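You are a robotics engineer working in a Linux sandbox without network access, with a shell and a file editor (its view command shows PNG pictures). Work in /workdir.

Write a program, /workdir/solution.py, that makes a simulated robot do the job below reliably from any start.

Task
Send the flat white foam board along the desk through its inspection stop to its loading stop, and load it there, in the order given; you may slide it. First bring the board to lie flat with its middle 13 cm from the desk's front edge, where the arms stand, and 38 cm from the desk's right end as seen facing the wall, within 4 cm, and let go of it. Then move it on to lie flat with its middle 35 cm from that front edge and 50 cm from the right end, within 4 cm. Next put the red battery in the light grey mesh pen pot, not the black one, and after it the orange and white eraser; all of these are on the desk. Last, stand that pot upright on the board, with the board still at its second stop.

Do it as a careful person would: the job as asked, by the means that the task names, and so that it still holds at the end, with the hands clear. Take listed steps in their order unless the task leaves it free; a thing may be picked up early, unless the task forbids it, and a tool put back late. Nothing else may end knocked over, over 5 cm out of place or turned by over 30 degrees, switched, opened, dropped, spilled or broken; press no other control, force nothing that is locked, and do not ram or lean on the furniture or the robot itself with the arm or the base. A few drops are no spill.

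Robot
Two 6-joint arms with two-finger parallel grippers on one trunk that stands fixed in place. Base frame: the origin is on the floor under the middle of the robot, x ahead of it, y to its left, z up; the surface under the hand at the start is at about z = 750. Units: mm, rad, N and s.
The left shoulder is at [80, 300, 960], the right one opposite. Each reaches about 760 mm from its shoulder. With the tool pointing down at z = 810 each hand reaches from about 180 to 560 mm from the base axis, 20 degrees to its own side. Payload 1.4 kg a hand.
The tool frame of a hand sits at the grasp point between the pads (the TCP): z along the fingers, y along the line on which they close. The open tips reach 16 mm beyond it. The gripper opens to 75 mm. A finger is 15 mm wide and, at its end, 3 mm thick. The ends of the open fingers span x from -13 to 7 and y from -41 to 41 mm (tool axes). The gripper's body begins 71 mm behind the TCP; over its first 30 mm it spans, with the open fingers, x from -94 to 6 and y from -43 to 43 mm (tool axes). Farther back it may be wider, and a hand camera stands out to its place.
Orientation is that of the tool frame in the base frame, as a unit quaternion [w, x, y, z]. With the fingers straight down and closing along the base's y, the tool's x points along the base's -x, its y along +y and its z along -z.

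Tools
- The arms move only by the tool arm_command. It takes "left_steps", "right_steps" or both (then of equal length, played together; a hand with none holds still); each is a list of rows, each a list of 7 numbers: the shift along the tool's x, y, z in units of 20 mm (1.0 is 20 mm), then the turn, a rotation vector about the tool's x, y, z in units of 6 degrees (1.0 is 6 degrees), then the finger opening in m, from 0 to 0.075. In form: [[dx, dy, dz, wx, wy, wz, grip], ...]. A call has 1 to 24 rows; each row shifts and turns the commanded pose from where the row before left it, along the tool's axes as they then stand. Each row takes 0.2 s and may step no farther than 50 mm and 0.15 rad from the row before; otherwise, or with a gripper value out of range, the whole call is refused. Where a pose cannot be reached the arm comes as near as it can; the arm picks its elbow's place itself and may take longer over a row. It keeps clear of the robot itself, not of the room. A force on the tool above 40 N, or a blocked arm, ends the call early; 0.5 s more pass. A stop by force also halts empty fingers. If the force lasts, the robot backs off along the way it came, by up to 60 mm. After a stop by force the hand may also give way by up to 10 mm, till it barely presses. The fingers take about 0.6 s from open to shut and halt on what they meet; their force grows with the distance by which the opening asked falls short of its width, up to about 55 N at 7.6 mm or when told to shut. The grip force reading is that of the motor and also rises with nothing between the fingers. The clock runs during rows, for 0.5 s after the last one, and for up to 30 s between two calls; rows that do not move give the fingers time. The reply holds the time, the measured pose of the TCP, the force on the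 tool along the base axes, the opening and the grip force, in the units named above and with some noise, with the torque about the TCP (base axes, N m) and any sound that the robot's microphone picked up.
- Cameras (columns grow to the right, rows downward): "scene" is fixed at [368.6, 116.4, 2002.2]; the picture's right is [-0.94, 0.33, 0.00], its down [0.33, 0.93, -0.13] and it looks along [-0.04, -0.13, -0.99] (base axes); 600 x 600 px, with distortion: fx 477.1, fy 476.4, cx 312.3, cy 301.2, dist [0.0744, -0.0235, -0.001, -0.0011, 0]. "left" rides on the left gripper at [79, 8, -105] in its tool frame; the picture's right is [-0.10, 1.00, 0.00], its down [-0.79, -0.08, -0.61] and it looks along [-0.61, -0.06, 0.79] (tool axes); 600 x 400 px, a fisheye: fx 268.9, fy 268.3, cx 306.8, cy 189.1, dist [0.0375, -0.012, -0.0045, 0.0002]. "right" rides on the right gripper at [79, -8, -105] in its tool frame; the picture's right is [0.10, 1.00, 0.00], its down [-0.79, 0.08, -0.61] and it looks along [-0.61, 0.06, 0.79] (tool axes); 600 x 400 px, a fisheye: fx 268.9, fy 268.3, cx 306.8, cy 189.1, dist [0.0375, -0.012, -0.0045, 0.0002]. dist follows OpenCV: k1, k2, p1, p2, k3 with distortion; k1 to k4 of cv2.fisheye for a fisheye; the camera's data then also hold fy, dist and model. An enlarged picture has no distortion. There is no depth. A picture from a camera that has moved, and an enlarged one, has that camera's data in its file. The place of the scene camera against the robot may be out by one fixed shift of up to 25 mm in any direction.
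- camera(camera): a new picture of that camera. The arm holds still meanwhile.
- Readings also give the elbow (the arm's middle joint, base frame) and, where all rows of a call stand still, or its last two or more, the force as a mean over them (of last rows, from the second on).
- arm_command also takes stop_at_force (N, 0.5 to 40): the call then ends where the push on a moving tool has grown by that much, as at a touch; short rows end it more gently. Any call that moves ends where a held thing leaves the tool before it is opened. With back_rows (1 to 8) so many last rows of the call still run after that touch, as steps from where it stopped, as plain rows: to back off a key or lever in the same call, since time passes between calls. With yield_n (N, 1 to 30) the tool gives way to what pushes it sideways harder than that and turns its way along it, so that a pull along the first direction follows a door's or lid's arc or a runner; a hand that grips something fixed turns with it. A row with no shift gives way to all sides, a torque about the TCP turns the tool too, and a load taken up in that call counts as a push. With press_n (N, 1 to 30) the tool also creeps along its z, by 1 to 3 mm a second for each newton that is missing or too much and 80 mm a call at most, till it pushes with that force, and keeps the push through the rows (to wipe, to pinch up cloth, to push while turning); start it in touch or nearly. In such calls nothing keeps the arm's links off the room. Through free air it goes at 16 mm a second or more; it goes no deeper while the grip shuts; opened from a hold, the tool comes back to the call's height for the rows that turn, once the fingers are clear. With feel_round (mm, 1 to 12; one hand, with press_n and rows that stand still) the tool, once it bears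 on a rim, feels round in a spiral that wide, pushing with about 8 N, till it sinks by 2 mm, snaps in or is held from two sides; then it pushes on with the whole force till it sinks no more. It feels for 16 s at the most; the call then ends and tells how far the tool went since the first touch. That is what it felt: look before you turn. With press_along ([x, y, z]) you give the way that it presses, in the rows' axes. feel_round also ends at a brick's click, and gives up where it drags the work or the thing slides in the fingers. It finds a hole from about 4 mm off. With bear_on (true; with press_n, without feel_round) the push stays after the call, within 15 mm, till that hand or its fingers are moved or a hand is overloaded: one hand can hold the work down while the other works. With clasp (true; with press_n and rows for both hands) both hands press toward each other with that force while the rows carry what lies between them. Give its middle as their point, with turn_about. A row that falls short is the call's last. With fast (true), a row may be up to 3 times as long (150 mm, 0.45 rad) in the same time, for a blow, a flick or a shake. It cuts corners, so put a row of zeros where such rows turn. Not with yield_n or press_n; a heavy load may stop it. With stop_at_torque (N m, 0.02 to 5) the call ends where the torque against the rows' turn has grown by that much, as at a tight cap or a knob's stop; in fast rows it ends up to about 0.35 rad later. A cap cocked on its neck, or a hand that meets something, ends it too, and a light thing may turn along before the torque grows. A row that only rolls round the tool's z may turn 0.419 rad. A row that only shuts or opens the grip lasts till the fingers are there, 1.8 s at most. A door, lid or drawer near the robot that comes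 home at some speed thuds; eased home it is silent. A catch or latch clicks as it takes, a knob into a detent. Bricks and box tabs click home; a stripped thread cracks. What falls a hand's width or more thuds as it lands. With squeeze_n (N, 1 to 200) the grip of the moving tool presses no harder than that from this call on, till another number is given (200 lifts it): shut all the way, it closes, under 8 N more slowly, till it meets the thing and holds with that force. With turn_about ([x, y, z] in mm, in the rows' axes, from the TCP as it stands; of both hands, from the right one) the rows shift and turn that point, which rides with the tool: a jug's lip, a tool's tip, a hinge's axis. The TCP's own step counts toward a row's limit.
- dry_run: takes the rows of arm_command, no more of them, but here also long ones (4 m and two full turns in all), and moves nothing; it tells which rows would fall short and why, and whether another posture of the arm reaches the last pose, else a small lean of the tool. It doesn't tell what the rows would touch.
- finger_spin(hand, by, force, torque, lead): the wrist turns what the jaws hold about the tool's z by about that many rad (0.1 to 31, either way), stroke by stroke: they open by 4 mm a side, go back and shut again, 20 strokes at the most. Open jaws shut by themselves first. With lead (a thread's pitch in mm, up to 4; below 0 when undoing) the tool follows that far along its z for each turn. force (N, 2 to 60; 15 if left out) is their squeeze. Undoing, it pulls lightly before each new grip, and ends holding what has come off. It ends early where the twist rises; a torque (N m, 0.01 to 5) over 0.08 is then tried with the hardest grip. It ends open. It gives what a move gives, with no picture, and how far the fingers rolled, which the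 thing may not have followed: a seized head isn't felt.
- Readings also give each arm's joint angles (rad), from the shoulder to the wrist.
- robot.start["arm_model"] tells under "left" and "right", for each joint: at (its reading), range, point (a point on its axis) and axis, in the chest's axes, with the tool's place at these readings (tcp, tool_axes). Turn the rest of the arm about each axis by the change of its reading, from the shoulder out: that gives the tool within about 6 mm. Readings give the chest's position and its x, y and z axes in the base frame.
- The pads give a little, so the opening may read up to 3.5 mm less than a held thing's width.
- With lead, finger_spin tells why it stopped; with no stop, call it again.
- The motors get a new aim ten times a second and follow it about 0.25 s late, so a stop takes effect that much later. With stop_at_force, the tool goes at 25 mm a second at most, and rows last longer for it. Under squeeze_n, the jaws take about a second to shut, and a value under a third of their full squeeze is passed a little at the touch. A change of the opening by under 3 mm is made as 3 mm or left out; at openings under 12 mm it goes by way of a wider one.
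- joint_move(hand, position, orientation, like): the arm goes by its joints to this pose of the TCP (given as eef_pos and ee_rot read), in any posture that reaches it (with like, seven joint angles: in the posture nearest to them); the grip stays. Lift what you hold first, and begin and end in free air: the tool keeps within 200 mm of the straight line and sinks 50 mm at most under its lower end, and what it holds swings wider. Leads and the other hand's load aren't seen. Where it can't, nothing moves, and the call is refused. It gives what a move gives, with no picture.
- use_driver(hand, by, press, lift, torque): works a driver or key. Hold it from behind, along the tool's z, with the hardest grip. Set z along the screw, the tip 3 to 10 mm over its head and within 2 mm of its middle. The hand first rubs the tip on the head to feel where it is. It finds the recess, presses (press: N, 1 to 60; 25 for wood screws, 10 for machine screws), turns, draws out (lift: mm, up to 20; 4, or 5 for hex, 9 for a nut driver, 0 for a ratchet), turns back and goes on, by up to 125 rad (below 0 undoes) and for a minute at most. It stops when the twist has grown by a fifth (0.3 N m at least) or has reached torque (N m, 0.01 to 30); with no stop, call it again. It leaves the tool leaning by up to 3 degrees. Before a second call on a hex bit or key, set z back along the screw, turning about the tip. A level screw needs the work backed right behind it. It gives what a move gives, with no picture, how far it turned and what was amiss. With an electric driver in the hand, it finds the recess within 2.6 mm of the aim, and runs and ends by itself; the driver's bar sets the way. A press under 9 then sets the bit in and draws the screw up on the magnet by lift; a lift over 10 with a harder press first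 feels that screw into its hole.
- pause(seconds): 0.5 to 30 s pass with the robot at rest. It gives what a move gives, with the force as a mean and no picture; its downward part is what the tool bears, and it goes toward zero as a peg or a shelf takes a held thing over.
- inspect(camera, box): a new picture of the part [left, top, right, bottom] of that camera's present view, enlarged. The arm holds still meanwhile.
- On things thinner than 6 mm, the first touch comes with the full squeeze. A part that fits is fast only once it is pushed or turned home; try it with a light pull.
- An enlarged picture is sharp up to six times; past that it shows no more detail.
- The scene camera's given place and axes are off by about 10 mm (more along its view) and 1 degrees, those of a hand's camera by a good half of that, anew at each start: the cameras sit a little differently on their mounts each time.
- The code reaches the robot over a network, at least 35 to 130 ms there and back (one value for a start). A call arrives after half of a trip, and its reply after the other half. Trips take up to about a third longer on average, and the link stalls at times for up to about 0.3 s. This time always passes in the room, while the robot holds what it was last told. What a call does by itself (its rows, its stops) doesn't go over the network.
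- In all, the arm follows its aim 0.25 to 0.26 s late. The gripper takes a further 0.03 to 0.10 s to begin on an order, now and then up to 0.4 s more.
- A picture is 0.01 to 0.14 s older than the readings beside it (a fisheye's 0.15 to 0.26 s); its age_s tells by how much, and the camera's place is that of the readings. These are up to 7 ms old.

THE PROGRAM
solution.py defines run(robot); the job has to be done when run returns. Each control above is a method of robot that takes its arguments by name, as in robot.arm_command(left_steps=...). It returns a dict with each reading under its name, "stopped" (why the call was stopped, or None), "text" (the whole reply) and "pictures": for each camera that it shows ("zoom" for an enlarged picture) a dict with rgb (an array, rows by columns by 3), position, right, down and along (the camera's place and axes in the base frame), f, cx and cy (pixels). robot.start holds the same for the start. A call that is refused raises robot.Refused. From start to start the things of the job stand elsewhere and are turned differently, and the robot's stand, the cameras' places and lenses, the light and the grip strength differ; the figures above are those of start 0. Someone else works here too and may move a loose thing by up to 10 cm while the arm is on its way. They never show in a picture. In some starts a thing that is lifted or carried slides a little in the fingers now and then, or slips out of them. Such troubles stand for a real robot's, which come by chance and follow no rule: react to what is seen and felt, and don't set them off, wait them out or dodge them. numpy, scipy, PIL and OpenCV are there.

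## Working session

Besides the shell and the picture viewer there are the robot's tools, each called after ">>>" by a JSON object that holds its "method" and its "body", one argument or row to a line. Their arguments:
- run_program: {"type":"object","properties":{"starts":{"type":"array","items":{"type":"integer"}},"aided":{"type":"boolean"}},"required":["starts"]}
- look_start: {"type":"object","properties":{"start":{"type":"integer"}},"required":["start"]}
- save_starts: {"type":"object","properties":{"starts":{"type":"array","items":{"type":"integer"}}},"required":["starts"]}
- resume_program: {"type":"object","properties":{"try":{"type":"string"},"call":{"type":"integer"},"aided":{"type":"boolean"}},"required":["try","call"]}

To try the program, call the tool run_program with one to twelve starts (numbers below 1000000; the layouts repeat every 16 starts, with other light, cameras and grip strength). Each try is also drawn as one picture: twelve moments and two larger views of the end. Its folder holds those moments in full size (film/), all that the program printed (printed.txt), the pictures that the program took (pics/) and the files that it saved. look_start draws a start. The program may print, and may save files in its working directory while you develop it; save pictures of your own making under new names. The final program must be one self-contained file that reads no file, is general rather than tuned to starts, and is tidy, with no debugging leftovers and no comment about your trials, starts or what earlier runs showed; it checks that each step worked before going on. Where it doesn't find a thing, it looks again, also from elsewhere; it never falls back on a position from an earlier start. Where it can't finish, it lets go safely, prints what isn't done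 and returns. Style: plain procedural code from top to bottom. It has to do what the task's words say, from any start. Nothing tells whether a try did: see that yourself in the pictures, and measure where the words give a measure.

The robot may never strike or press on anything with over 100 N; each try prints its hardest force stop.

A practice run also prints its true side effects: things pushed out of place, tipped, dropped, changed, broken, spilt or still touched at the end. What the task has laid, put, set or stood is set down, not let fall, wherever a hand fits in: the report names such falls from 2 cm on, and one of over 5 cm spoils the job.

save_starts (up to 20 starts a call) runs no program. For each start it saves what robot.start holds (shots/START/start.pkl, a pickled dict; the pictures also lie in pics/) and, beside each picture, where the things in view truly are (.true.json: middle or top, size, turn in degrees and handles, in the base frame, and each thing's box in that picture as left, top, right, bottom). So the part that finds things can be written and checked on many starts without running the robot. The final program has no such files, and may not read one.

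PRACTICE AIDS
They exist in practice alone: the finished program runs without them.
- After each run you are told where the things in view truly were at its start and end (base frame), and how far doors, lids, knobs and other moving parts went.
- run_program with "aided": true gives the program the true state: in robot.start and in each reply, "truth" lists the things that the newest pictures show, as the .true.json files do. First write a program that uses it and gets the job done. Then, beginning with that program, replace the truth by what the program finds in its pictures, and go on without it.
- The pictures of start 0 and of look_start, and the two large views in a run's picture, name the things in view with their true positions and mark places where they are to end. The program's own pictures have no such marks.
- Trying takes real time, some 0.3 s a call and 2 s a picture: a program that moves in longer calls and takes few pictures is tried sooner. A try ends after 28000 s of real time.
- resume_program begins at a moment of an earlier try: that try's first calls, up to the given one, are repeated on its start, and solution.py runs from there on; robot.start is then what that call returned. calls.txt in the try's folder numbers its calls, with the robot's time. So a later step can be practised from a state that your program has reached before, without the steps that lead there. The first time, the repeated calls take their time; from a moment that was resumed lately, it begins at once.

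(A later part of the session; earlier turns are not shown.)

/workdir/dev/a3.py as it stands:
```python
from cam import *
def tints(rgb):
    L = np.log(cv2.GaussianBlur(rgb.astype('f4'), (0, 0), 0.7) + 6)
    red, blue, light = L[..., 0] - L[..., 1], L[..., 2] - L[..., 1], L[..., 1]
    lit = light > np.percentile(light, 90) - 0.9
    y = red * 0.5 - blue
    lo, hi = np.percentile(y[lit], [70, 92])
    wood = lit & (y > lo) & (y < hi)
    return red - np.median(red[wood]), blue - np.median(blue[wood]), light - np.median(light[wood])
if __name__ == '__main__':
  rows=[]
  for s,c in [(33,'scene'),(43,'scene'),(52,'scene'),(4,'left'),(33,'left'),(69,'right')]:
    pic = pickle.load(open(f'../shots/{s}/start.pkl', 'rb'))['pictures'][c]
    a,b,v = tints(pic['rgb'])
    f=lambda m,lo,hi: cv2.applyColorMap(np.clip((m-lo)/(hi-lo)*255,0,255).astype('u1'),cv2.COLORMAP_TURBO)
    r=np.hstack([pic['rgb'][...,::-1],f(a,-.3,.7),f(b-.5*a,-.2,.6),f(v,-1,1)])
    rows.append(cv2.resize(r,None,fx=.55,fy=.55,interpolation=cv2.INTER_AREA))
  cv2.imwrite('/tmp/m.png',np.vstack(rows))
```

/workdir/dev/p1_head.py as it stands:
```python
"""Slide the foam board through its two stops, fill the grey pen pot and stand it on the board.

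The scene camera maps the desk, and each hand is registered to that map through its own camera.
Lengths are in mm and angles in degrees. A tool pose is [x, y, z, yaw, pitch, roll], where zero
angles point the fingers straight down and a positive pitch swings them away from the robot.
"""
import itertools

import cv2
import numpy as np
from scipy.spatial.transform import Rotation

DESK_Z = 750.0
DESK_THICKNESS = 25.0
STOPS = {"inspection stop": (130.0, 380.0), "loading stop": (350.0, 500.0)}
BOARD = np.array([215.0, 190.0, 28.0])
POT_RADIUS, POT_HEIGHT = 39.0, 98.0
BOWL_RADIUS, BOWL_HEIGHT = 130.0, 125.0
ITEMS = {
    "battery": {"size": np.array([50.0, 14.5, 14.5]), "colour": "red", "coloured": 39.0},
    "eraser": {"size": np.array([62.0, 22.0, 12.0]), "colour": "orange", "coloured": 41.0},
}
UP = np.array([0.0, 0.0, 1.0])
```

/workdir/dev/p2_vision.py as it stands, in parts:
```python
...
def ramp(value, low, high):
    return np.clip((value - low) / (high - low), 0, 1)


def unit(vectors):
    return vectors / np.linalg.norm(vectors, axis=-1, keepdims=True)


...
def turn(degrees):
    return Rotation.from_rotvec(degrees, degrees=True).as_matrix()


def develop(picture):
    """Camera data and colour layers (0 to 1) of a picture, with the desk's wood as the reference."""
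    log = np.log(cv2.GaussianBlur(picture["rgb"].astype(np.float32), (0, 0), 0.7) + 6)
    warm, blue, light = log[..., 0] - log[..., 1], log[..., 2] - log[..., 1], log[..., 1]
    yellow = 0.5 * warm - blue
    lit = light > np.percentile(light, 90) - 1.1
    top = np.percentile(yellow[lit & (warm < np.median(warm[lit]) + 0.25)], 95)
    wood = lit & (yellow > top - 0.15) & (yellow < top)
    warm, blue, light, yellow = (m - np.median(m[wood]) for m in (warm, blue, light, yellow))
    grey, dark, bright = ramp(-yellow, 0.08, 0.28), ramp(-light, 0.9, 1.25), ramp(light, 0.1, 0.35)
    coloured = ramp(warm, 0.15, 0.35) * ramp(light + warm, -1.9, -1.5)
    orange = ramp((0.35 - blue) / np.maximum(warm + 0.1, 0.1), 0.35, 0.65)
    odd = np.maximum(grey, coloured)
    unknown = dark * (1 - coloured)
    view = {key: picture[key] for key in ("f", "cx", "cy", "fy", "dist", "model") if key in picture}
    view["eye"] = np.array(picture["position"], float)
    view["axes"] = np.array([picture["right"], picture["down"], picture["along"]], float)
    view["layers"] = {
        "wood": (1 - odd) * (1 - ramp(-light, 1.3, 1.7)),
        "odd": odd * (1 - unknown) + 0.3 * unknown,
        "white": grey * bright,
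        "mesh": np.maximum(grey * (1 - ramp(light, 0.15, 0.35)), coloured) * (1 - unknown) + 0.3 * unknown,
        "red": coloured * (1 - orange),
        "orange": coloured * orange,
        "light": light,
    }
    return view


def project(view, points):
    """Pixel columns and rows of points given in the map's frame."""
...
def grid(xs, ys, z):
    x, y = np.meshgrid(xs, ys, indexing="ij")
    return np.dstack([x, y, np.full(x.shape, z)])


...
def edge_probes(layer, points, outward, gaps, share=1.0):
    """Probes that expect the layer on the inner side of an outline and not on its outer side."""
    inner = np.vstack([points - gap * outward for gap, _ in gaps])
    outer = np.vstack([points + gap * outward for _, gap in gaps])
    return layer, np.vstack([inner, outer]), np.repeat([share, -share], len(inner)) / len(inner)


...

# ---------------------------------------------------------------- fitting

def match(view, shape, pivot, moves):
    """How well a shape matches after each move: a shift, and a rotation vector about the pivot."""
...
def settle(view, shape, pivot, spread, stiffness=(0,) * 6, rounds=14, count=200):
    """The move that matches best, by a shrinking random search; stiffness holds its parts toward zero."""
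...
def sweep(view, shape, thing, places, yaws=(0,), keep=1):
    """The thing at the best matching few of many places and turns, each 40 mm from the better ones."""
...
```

View /tmp/m.png

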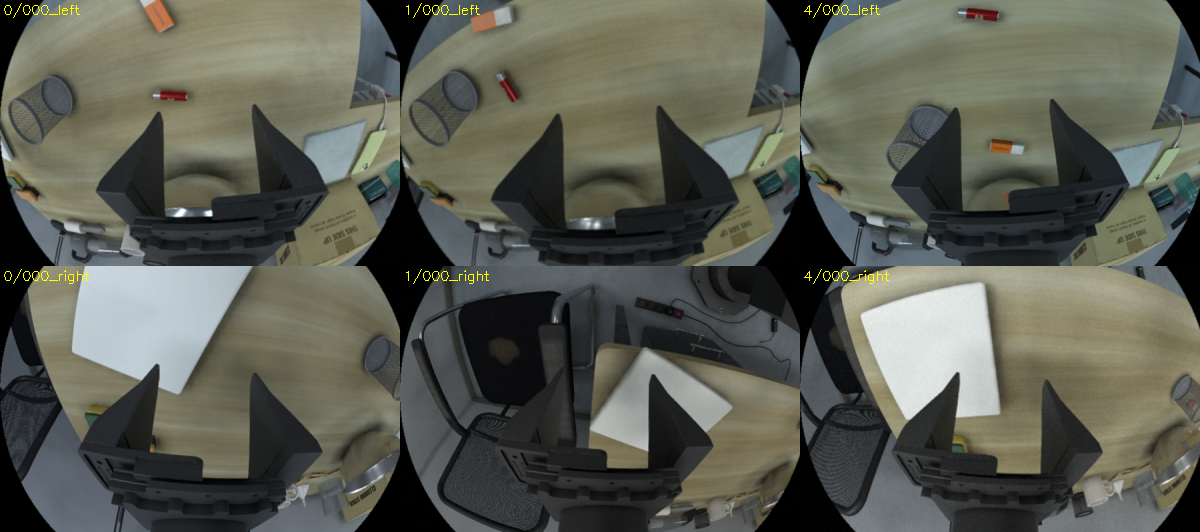

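```bash
cd /workdir/dev; export OMP_NUM_THREADS=1; time python v0.py; python - <<'E'
import pickle, numpy as np
np.set_printoptions(precision=0, suppress=True)
for v in pickle.load(open('../runs/005_start0/views.pkl','rb')): print(v['p'])
E
```

```text
0 0.42 base [ 2.3  3.9 -4. ] [ 3.7  9.4 -0.4] tool [-2.2  3.8  4. ] [-3.7  9.4  0.4] [0.3 0.4 0.  1.5 1.2 1.6 0.3]
0 0.36 base [ 3.6  2.  -3.2] [-1.6  4.1  5.6] tool [-4.3  2.   2.3] [ 2.8  4.1 -5.1] [0.3 0.6 0.  1.3 1.5 1.5 0.3]
0 0.41 base [ 1.9  4.7 -4.7] [ 5.1  3.6 -0.2] tool [-5.3  2.3  3.8] [-6.2 -0.4 -1. ] [0.2 0.4 0.  1.5 1.3 1.4 0.9]
0 0.26 base [ 2.7  3.4 -3.3] [ 6.8 10.4  4.5] tool [-0.5  4.4  3.2] [ 2.  12.3 -4.3] [ 0.4  0.6  0.   1.3  1.4  1.6 -0.2]
0 0.33 base [ 3.3  3.8 -3.5] [10.1 11.6  2.1] tool [2.5 3.9 4. ] [ 9.9 11.9 -0.4] [ 0.6  0.4  0.   1.5  1.3  1.7 -0.8]
0 0.23 base [ 0.1  4.1 -4.8] [ 0.9  7.7 -1.5] tool [-4.8  0.6  4. ] [-7.9  0.6  0.1] [0.2 0.2 0.  1.8 1.1 1.4 1.6]
0 0.44 base [ 3.8  3.8 -3.6] [ 4.  12.6 -4.9] tool [-2.8  3.8  4.4] [-2.9 12.5  5.7] [ 0.5 -0.   0.   2.   0.9  1.7  0.5]
0 0.41 base [ 2.9  2.8 -3.8] [4.3 8.2 0.4] tool [-2.8  2.9  3.9] [-4.2  8.2 -0.2] [0.4 0.3 0.  1.9 0.9 1.6 0.4]
0 0.40 base [ 2.5  3.  -3.9] [2.9 7.2 0.6] tool [-2.8  3.1  3.6] [-2.8  7.2 -1. ] [0.3 0.5 0.  1.3 1.5 1.5 0.3]
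0 0.43 base [ 2.3  4.1 -4. ] [ 4.4  9.7 -1. ] tool [-2.5  4.1  3.9] [-4.4  9.7  0.8] [0.3 0.4 0.  1.5 1.3 1.6 0.3]
12 0.34 base [-2.7 -1.7  0.5] [ 1.2  0.2 -6.6] tool [ 2.7 -1.7 -0.5] [-1.1  0.2  6.6] [0.1 0.3 0.  1.7 1.2 1.6 0.1]
12 0.31 base [-3.5 -3.6  0.2] [-4.2  2.4 -8.2] tool [ 3.5 -3.5  0.6] [2.1 2.3 9. ] [0.1 0.5 0.  1.4 1.4 1.6 0.1]
12 0.44 base [-2.3 -3.   0.4] [-0.9  1.7 -6.4] tool [ 3.6 -0.8  0.3] [-1.6  1.8  6.2] [-0.1  0.4  0.   1.6  1.3  1.5  0.6]
12 0.38 base [-2.6 -1.5  1.2] [ 0.3 -2.6 -8.3] tool [ 1.2 -2.8 -1. ] [-3.2 -1.8  7.9] [ 0.2  0.4  0.   1.6  1.3  1.6 -0.5]
12 0.32 base [-4.7 -0.4  0.5] [-1.6  1.  -9.3] tool [ 0.5 -4.7 -0.4] [-0.4 -1.5  9.4] [ 0.3  0.3  0.   1.8  1.2  1.7 -1.1]
12 0.44 base [-1.7 -3.1  0.1] [-4.3  1.3 -4.8] tool [3.3 1.1 0.5] [-1.3  4.5  4.6] [-0.1  0.2  0.   1.8  1.2  1.4  1.2]
12 0.30 base [-2.3 -1.  -0.2] [ 2.6 -0.3 -2.6] tool [ 2.3 -1.  -0.4] [-1.8 -0.3  3.2] [ 0.1 -0.2  0.   2.2  0.9  1.6  0.1]
12 0.24 base [-3.1  0.9 -0.2] [3.  0.  0.3] tool [3.1 0.9 0.2] [-3.   0.  -0.3] [0.1 0.2 0.  2.  0.9 1.6 0.1]
12 0.32 base [-2.1 -2.8  0.8] [-2.7 -2.4 -7.4] tool [ 2.2 -2.8 -0.5] [ 1.6 -2.5  7.7] [0.1 0.4 0.  1.4 1.5 1.6 0.1]
12 0.33 base [-2.7 -1.3  0.3] [ 2.6 -0.9 -6.6] tool [ 2.7 -1.3 -0.2] [-2.7 -0.8  6.6] [0.1 0.3 0.  1.7 1.2 1.6 0.1]
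5 0.36 base [ 2.9 -1.9 -2.9] [-15.8   6.3   4.5] tool [-2.9 -1.9  3. ] [15.7  6.3 -4.8] [0.2 0.5 0.  1.3 1.3 1.6 0.2]
5 0.35 base [ 1.9 -2.1 -3.7] [-11.9   4.2   6.7] tool [-2.6 -2.1  3.3] [12.9  4.3 -4.4] [0.2 0.7 0.  1.1 1.5 1.5 0.2]
5 0.38 base [ 2.5 -2.4 -3.5] [-15.9  -4.5   3.5] tool [-1.1 -3.5  3.3] [15.5  6.6 -0.4] [0.1 0.6 0.  1.3 1.4 1.4 0.7]
5 0.41 base [ 2.7 -2.2 -2.9] [-3.9  7.2  8.1] tool [-3.9 -0.   2.3] [ 8.8  3.1 -6.7] [ 0.3  0.7  0.   1.1  1.5  1.6 -0.4]
5 0.33 base [ 2.1 -2.9 -2.1] [ 3.4  7.5 10.5] tool [-3.5  1.5  1.5] [ 8.5  4.6 -9.2] [ 0.4  0.5  0.   1.4  1.3  1.7 -1. ]
5 0.40 base [ 2.5 -1.9 -2.8] [-13.9 -12.8   3.9] tool [ 0.9 -2.8  3.1] [15.7 11.2 -1.5] [0.  0.4 0.  1.6 1.2 1.4 1.4]
5 0.40 base [ 2.9 -2.1 -1.3] [-15.2   3.2   0.6] tool [-2.5 -2.1  2. ] [14.5  3.5 -4.5] [0.2 0.1 0.  1.9 0.9 1.6 0.2]
5 0.39 base [ 2.6 -2.6 -2.4] [-13.2   3.3   4.8] tool [-2.6 -2.6  2.4] [13.1  3.2 -5. ] [0.2 0.4 0.  1.7 1.  1.6 0.2]
5 0.37 base [ 1.6 -1.9 -3.6] [-10.5   5.9   6. ] tool [-2.1 -1.9  3.4] [11.1  5.8 -4.6] [0.2 0.6 0.  1.1 1.5 1.6 0.2]
5 0.35 base [ 2.4 -1.3 -3.2] [-13.5   4.    3.7] tool [-2.4 -1.3  3.1] [13.6  4.  -3.5] [0.2 0.6 0.  1.3 1.3 1.6 0.2]
[368. 176. 935.]
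[366. 173. 931.]
[360. 177. 927.]
[365. 173. 932.]
[366. 176. 927.]
[364. 174. 931.]
[306. 175. 932.]
[333. 173. 882.]
[370. 171. 974.]
[355. 179. 930.]
real	0m26.934s
user	0m25.454s
sys	0m2.289s
```

```bash
cd /workdir/dev; export OMP_NUM_THREADS=1; cat > t2.py <<'E'
import sys, pickle
exec(open('p1_head.py').read() + open('p2_vision.py').read())
np.set_printoptions(precision=1, suppress=True, linewidth=200)
def R_of(q): return Rotation.from_quat(np.roll(q, -1)).as_matrix()
def finger_shape(opening, gaps=(0.7, 2, 5)):
    probes = []
    for side in (-1, 1):
        corners = np.array([[-39, 0, -14], [-8, 0, 16], [6, 0, 16], [6, 3, 16], [6, 10, -14], [6, 17, -34]], float)
        corners[:, 1] = side * (corners[:, 1] + opening / 2)
        probes.append(corners)
    return probes
ims=[]
for s,h in ((0,'left'),(4,'left'),(5,'left'),(12,'left')):
    d = pickle.load(open(f'../shots/{s}/start.pkl', 'rb'))
    v = develop(d['pictures'][h]); R = R_of(d[h+'_ee_rot']); p = np.array(d[h+'_eef_pos'])
    print((v['eye']-p)@R)
    im = cv2.resize((255*(d['pictures'][h]['rgb'][130:300,170:450,::-1]/255)**.6).astype('u1'), None, fx=2.5, fy=2.5, interpolation=cv2.INTER_CUBIC)
    for c in finger_shape(75):
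        u,w = project(v, c@R.T+p)
        cv2.polylines(im,[np.c_[(u-170+.5)*2.5,(w-130+.5)*2.5].astype('i4')],False,(0,0,255),1)
    ims.append(im)
cv2.imwrite('/tmp/m.png', np.vstack([np.hstack(ims[:2]),np.hstack(ims[2:])]))
E
python t2.py
```

```text
[  80.5    6.9 -105.3]
[  77.7    8.2 -105.3]
[  78.     7.2 -104.9]
[  78.2    8.1 -105.2]
```

View /tmp/m.png

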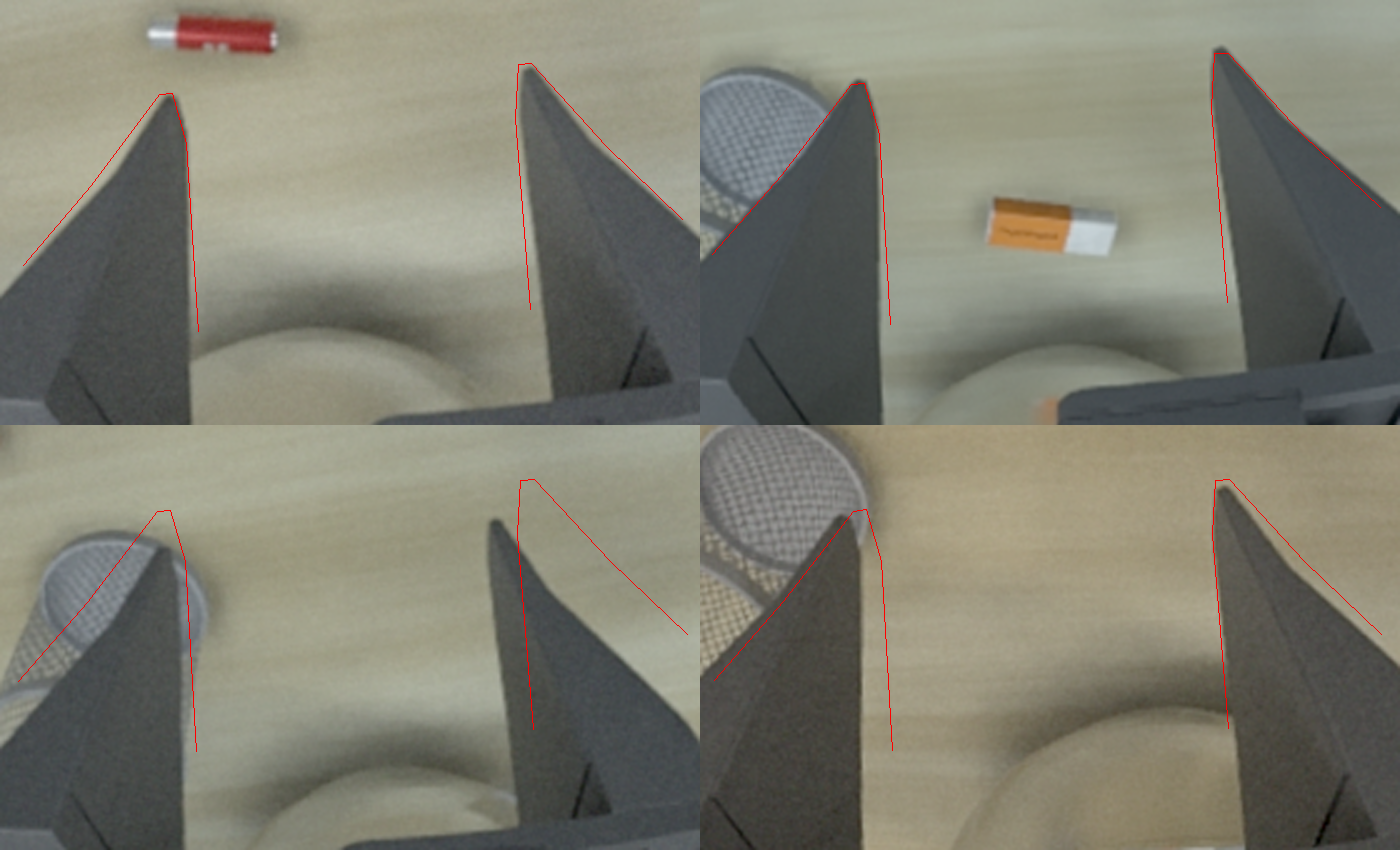

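```bash
cd /workdir/dev; export OMP_NUM_THREADS=1; python - <<'E'
s=open('p2_vision.py').read()
s=s.replace('''        "light": light,
''','''        "dark": ramp(-light, 0.3, 1.2),
''')
s=s.replace('''# ---------------------------------------------------------------- fitting
''','''def finger_shape(opening, eye):
    """The silhouettes of the two fingertips, in the tool's frame."""
    points, outward = [], []
    for side in (-1, 1):
        corners = (FINGER_OUTLINE + [0, opening / 2, 0]) * [1, side, 1]
        for start, end in zip(corners, corners[1:]):
            points += [start + step * (end - start) for step in np.linspace(0.1, 0.9, 6)]
            outward += [side * unit(np.cross(end - start, eye - start))] * 6
    return [edge_probes("dark", np.array(points), np.array(outward), [(0.6, 0.6), (1.2, 2), (1.5, 5)])]


# ---------------------------------------------------------------- fitting
''')
open('p2_vision.py','w').write(s)
s=open('p1_head.py').read()
s=s.replace('UP = ','FINGER_OUTLINE = np.array([[-34.0, 0, -9], [-8, 0, 16], [6, 0, 16], [6, 3, 16], [6, 10, -14], [6, 14, -26]])\nUP = ')
open('p1_head.py','w').write(s)
E
cat > t2.py <<'E'
import sys, pickle
exec(open('p1_head.py').read() + open('p2_vision.py').read())
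np.set_printoptions(precision=1, suppress=True, linewidth=200)
def R_of(q): return Rotation.from_quat(np.roll(q, -1)).as_matrix()
out=[]; ims=[]
for s in range(0,80,2):
  for h in ('left','right'):
    d = pickle.load(open(f'../shots/{s}/start.pkl', 'rb'))
    v = develop(d['pictures'][h]); R = R_of(d[h+'_ee_rot']); p = np.array(d[h+'_eef_pos'])
    v['eye']=(v['eye']-p)@R; v['axes']=v['axes']@R
    sh=finger_shape(75, v['eye'])
    f=sweep(v, sh, {'at':np.zeros(3)}, grid(np.arange(-18,19,1.5),np.arange(-18,19,1.5),0).reshape(-1,3))[0]
    sh2=[(l,P+f['at'],w) for l,P,w in sh]
    m,sc=settle(v, sh2, f['at'], (3,3,4,0.5,.5,.5),(0,0,0,1,1,1))
    m[:3]+=f['at']; out.append([*m,sc])
    if s in (0,4,12,22) and h=='right':
        im = cv2.resize((255*(d['pictures'][h]['rgb'][120:290,160:440,::-1]/255)**.6).astype('u1'), None, fx=2.5, fy=2.5, interpolation=cv2.INTER_CUBIC)
        for side in (-1,1):
            c=(FINGER_OUTLINE+[0,37.5,0])*[1,side,1]
            u,w = project(v, c@turn(m[3:]).T+m[:3])
            cv2.polylines(im,[np.c_[(u-160+.5)*2.5,(w-120+.5)*2.5].astype('i4')],False,(0,0,255),1)
        ims.append(im)
out=np.array(out); g=out[:,6]>.4
print(np.sort(out[:,6]).round(2)*100); print(out[g].mean(0), out[g].std(0)); print(out[:16])
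cv2.imwrite('/tmp/m.png', np.vstack([np.hstack(ims[:2]),np.hstack(ims[2:])]))
E
python t2.py
```

```text
[ 6.  6.  6.  6.  6.  6.  6.  6.  6.  6.  6.  6.  6.  6.  6.  6.  6.  6.  6.  7.  7.  7.  7.  7.  7.  7.  7.  7.  7.  7.  7.  7.  7.  7.  7.  7.  7.  7.  7.  7.  7.  7.  7.  7.  7.  7.  7.  8.  8.
  8.  8.  9.  9.  9.  9.  9.  9.  9. 10. 10. 10. 10. 10. 10. 11. 11. 11. 11. 11. 11. 11. 11. 12. 13. 13. 14. 15. 15. 15. 15.]
[nan nan nan nan nan nan nan] [nan nan nan nan nan nan nan]
[[  9.1  23.   -2.5   0.1   0.   -0.1   0.2]
 [-15.4  14.6  -0.9   0.1   0.1  -0.1   0.1]
 [ -2.3  -6.3  -1.3  -0.2  -0.    0.    0.1]
 [ 20.9  18.6  -5.    0.2   0.1  -0.3   0.1]
 [ -5.2 -15.3   5.9  -0.1   0.1   0.    0.1]
 [ -7.  -10.3   1.9   0.1  -0.   -0.1   0.1]
 [ -2.2 -17.6   0.8  -0.1   0.    0.1   0.1]
 [ -4.8  16.    2.1   0.1  -0.   -0.    0.1]
 [ -7.4  15.3   7.1  -0.1   0.1  -0.    0.1]
 [-15.8  -9.9   5.4  -0.1  -0.1   0.1   0.1]
 [ -6.9 -16.8   1.5  -0.1  -0.2   0.1   0.1]
 [ -4.9  -8.4  -0.4  -0.    0.    0.    0.1]
 [-10.8  12.   11.    0.1   0.   -0.1   0.1]
 [ -5.2  16.8  -5.1   0.1   0.   -0.1   0.1]
 [ -8.2  12.   -1.4   0.1  -0.   -0.1   0.1]
 [ -7.8  17.3  -5.6   0.1   0.   -0.1   0.1]]/workdir/dev/t2.py:24: RuntimeWarning: Mean of empty slice.
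  print(np.sort(out[:,6]).round(2)*100); print(out[g].mean(0), out[g].std(0)); print(out[:16])
numpy/_core/_methods.py:136: RuntimeWarning: invalid value encountered in divide
  ret = um.true_divide(
numpy/_core/_methods.py:222: RuntimeWarning: Degrees of freedom <= 0 for slice
  ret = _var(a, axis=axis, dtype=dtype, out=out, ddof=ddof,
numpy/_core/_methods.py:180: RuntimeWarning: invalid value encountered in divide
  arrmean = um.true_divide(arrmean, div, out=arrmean,
numpy/_core/_methods.py:211: RuntimeWarning: invalid value encountered in divide
  ret = um.true_divide(
```

View /tmp/m.png

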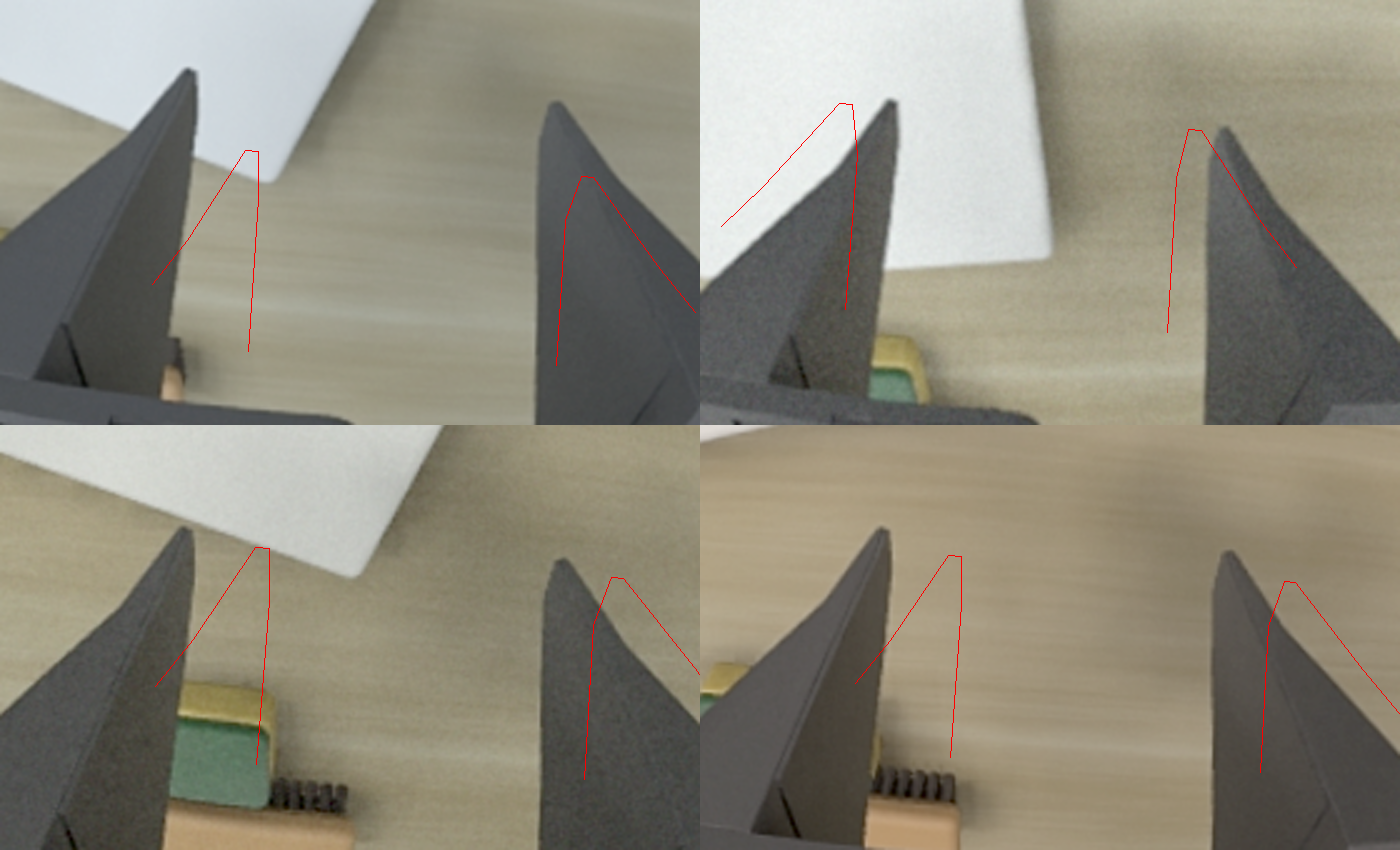

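```bash
cd /workdir/dev; export OMP_NUM_THREADS=1; sed -i 's/side \* unit(np.cross(end - start, eye - start))/side * unit(np.cross(eye - start, end - start))/' p2_vision.py; python t2.py; python -c "
import cv2; im=cv2.imread('/tmp/m.png'); cv2.imwrite('/tmp/m.png', cv2.resize(im,None,fx=.7,fy=.7,interpolation=cv2.INTER_AREA))"
```

```text
[36. 43. 47. 50. 53. 53. 54. 55. 55. 55. 55. 56. 56. 56. 56. 56. 57. 57. 57. 58. 58. 58. 58. 59. 59. 59. 59. 59. 60. 61. 61. 61. 61. 61. 61. 62. 62. 62. 62. 62. 63. 63. 63. 64. 64. 64. 64. 64. 64.
 64. 64. 64. 65. 65. 65. 66. 66. 66. 66. 66. 67. 67. 67. 67. 68. 68. 68. 68. 68. 69. 69. 69. 69. 69. 70. 70. 70. 70. 71. 71.]
[-0.2 -0.5 -6.2  0.  -0.1  0.1  0.6] [4.6 3.8 6.4 0.2 0.3 0.3 0.1]
[[  0.2   0.6  -6.   -0.1  -0.1  -0.1   0.6]
 [  5.1   1.5  -6.4  -0.2  -0.5   0.3   0.5]
 [ -0.3   4.7  -8.1  -0.    0.1   0.1   0.7]
 [  2.2  -2.6  -9.5   0.3  -0.5  -0.4   0.7]
 [  1.2   0.1  -3.2   0.2  -0.3  -0.1   0.7]
 [ -7.7  -1.3  -0.8  -0.1  -0.5   0.4   0.6]
 [  1.4  -0.3   3.9  -0.1  -0.3  -0.    0.7]
 [  0.9  -0.   -1.8   0.   -0.2   0.2   0.5]
 [ -1.5  -0.3  -8.7   0.3   0.1   0.1   0.7]
 [  2.    6.6 -15.2   0.1  -0.2   0.2   0.6]
 [ -1.   -0.8  -1.2   0.1  -0.   -0.1   0.6]
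 [ -5.    0.   -3.7   0.2  -0.4  -0.1   0.6]
 [  3.2  -2.  -10.4  -0.4  -0.1   0.6   0.6]
 [  0.4   1.4 -10.5   0.1   0.1   0.2   0.6]
 [  5.6  -4.2 -16.9   0.2  -0.3  -0.    0.7]
 [ -2.4   0.6  -5.    0.1  -0.1   0.    0.6]]
```

View /tmp/m.png

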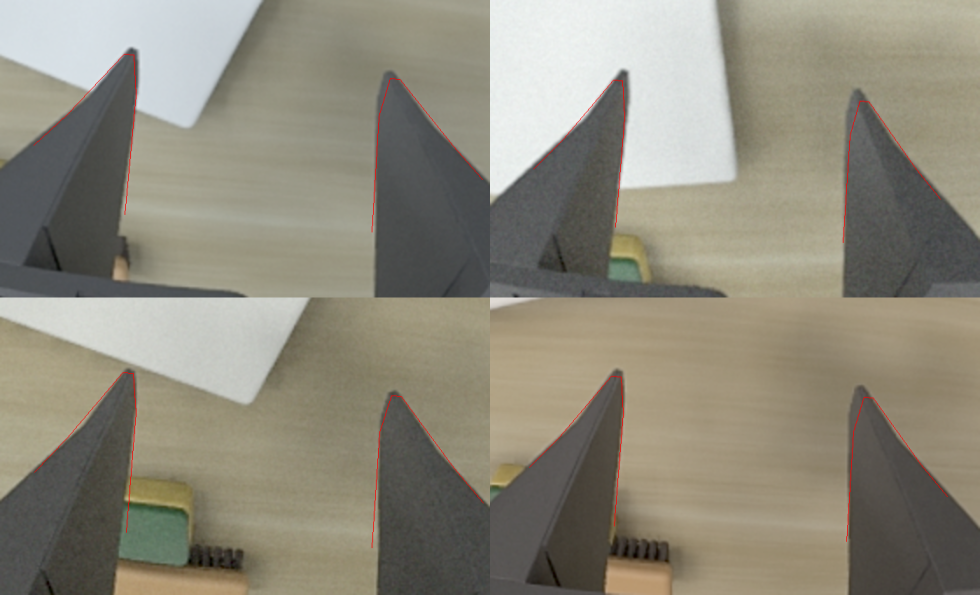

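```bash
cd /workdir/dev; export OMP_NUM_THREADS=1; cat > t2.py <<'E'
import sys, pickle
exec(open('p1_head.py').read() + open('p2_vision.py').read())
from scipy.optimize import minimize
np.set_printoptions(precision=1, suppress=True, linewidth=200)
def R_of(q): return Rotation.from_quat(np.roll(q, -1)).as_matrix()
V=[]
for s in range(0,80):
  for h in ('left','right'):
    if h=='right' and s%16 in (1,7,14): continue
    d = pickle.load(open(f'../shots/{s}/start.pkl', 'rb'))
    v = develop(d['pictures'][h]); R = R_of(d[h+'_ee_rot']); p = np.array(d[h+'_eef_pos'])
    v['layers']={'dark':v['layers']['dark']}
    v['eye']=(v['eye']-p)@R; v['axes']=v['axes']@R; V.append(v)
def fit(v):
    sh=finger_shape(75, v['eye'])
    f=sweep(v, sh, {'at':np.zeros(3)}, grid(np.arange(-18,19,1.5),np.arange(-18,19,1.5),0).reshape(-1,3))[0]
    sh2=[(l,P+f['at'],w) for l,P,w in sh]
    m,sc=settle(v, sh2, f['at'], (3,3,4,0.5,.5,.5),(0,0,0,1,1,1))
    m[:3]+=f['at']; return [*m,sc]
FINGER_OUTLINE = np.array([[-34.0, 1.5, -9], [-8, 0, 16], [6, 0, 16], [6, 3, 16], [6, 7, -10], [6, 14, -26]])
for it in range(4):
    out=np.array([fit(v) for v in V]); print(out.mean(0), out.std(0), out[:,6].mean().round(3), np.sort(out[:,6])[:5].round(2)*100)
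    M=out[:,:6]-out[:,:6].mean(0)*[1,0,1,1,1,1]
    def setx(x):
        global FINGER_OUTLINE
        FINGER_OUTLINE = np.array([[-34.0, x[0], -9], [-8, x[1], 16], [x[2], x[3], 16], [x[2], x[4], 16], [6, x[5], x[7]], [6, x[6], -26]])
    def cost(x):
        setx(x); sh=finger_shape(75,np.array([79,0,-105.]))
        return -np.mean([match(v,sh,np.zeros(3),m[None])[0] for v,m in zip(V[::2],M[::2])])
    F=FINGER_OUTLINE; x0=np.array([F[0,1],F[1,1],F[2,0],F[2,1],F[3,1],F[4,1],F[5,1],F[4,2]])
    r=minimize(cost,x0,method='Nelder-Mead',options=dict(initial_simplex=np.vstack([x0,x0+np.eye(8)*1.2]),maxfev=300)); setx(r.x); print(FINGER_OUTLINE.round(1).tolist(), -r.fun)
E
time python t2.py
```

```text
[-0.1 -0.3 -3.4  0.1 -0.   0.   0.7] [4.7 4.  5.8 0.3 0.2 0.2 0.1] 0.727 [43. 58. 61. 61. 62.]
[[-34.0, 2.5, -9.0], [-8.0, 0.8, 16.0], [4.3, 1.4, 16.0], [4.3, 2.9, 16.0], [6.0, 6.3, -10.3], [6.0, 12.1, -26.0]] 0.7462560204604435
[ 0.1 -0.2 -0.2  0.1  0.   0.   0.8] [4.7 3.6 5.7 0.3 0.2 0.3 0.1] 0.755 [61. 62. 63. 64. 64.]
[[-34.0, 2.6, -9.0], [-8.0, 0.8, 16.0], [4.3, 1.4, 16.0], [4.3, 3.0, 16.0], [6.0, 7.2, -13.8], [6.0, 12.4, -26.0]] 0.7558823113129549
[-0.  -0.2  0.   0.1  0.   0.   0.8] [4.7 3.6 5.7 0.3 0.2 0.3 0.1] 0.758 [61. 62. 63. 64. 64.]
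[[-34.0, 2.6, -9.0], [-8.0, 0.8, 16.0], [4.4, 1.4, 16.0], [4.4, 3.0, 16.0], [6.0, 7.2, -13.8], [6.0, 12.4, -26.0]] 0.756425959994795
[-0.  -0.2  0.   0.1  0.   0.   0.8] [4.7 3.6 5.7 0.3 0.2 0.3 0.1] 0.758 [61. 62. 63. 64. 64.]
[[-34.0, 2.6, -9.0], [-8.0, 0.8, 16.0], [4.3, 1.4, 16.0], [4.3, 3.0, 16.0], [6.0, 7.2, -13.8], [6.0, 12.4, -26.0]] 0.756487435944455
real	0m33.435s
user	0m33.077s
sys	0m0.524s
```

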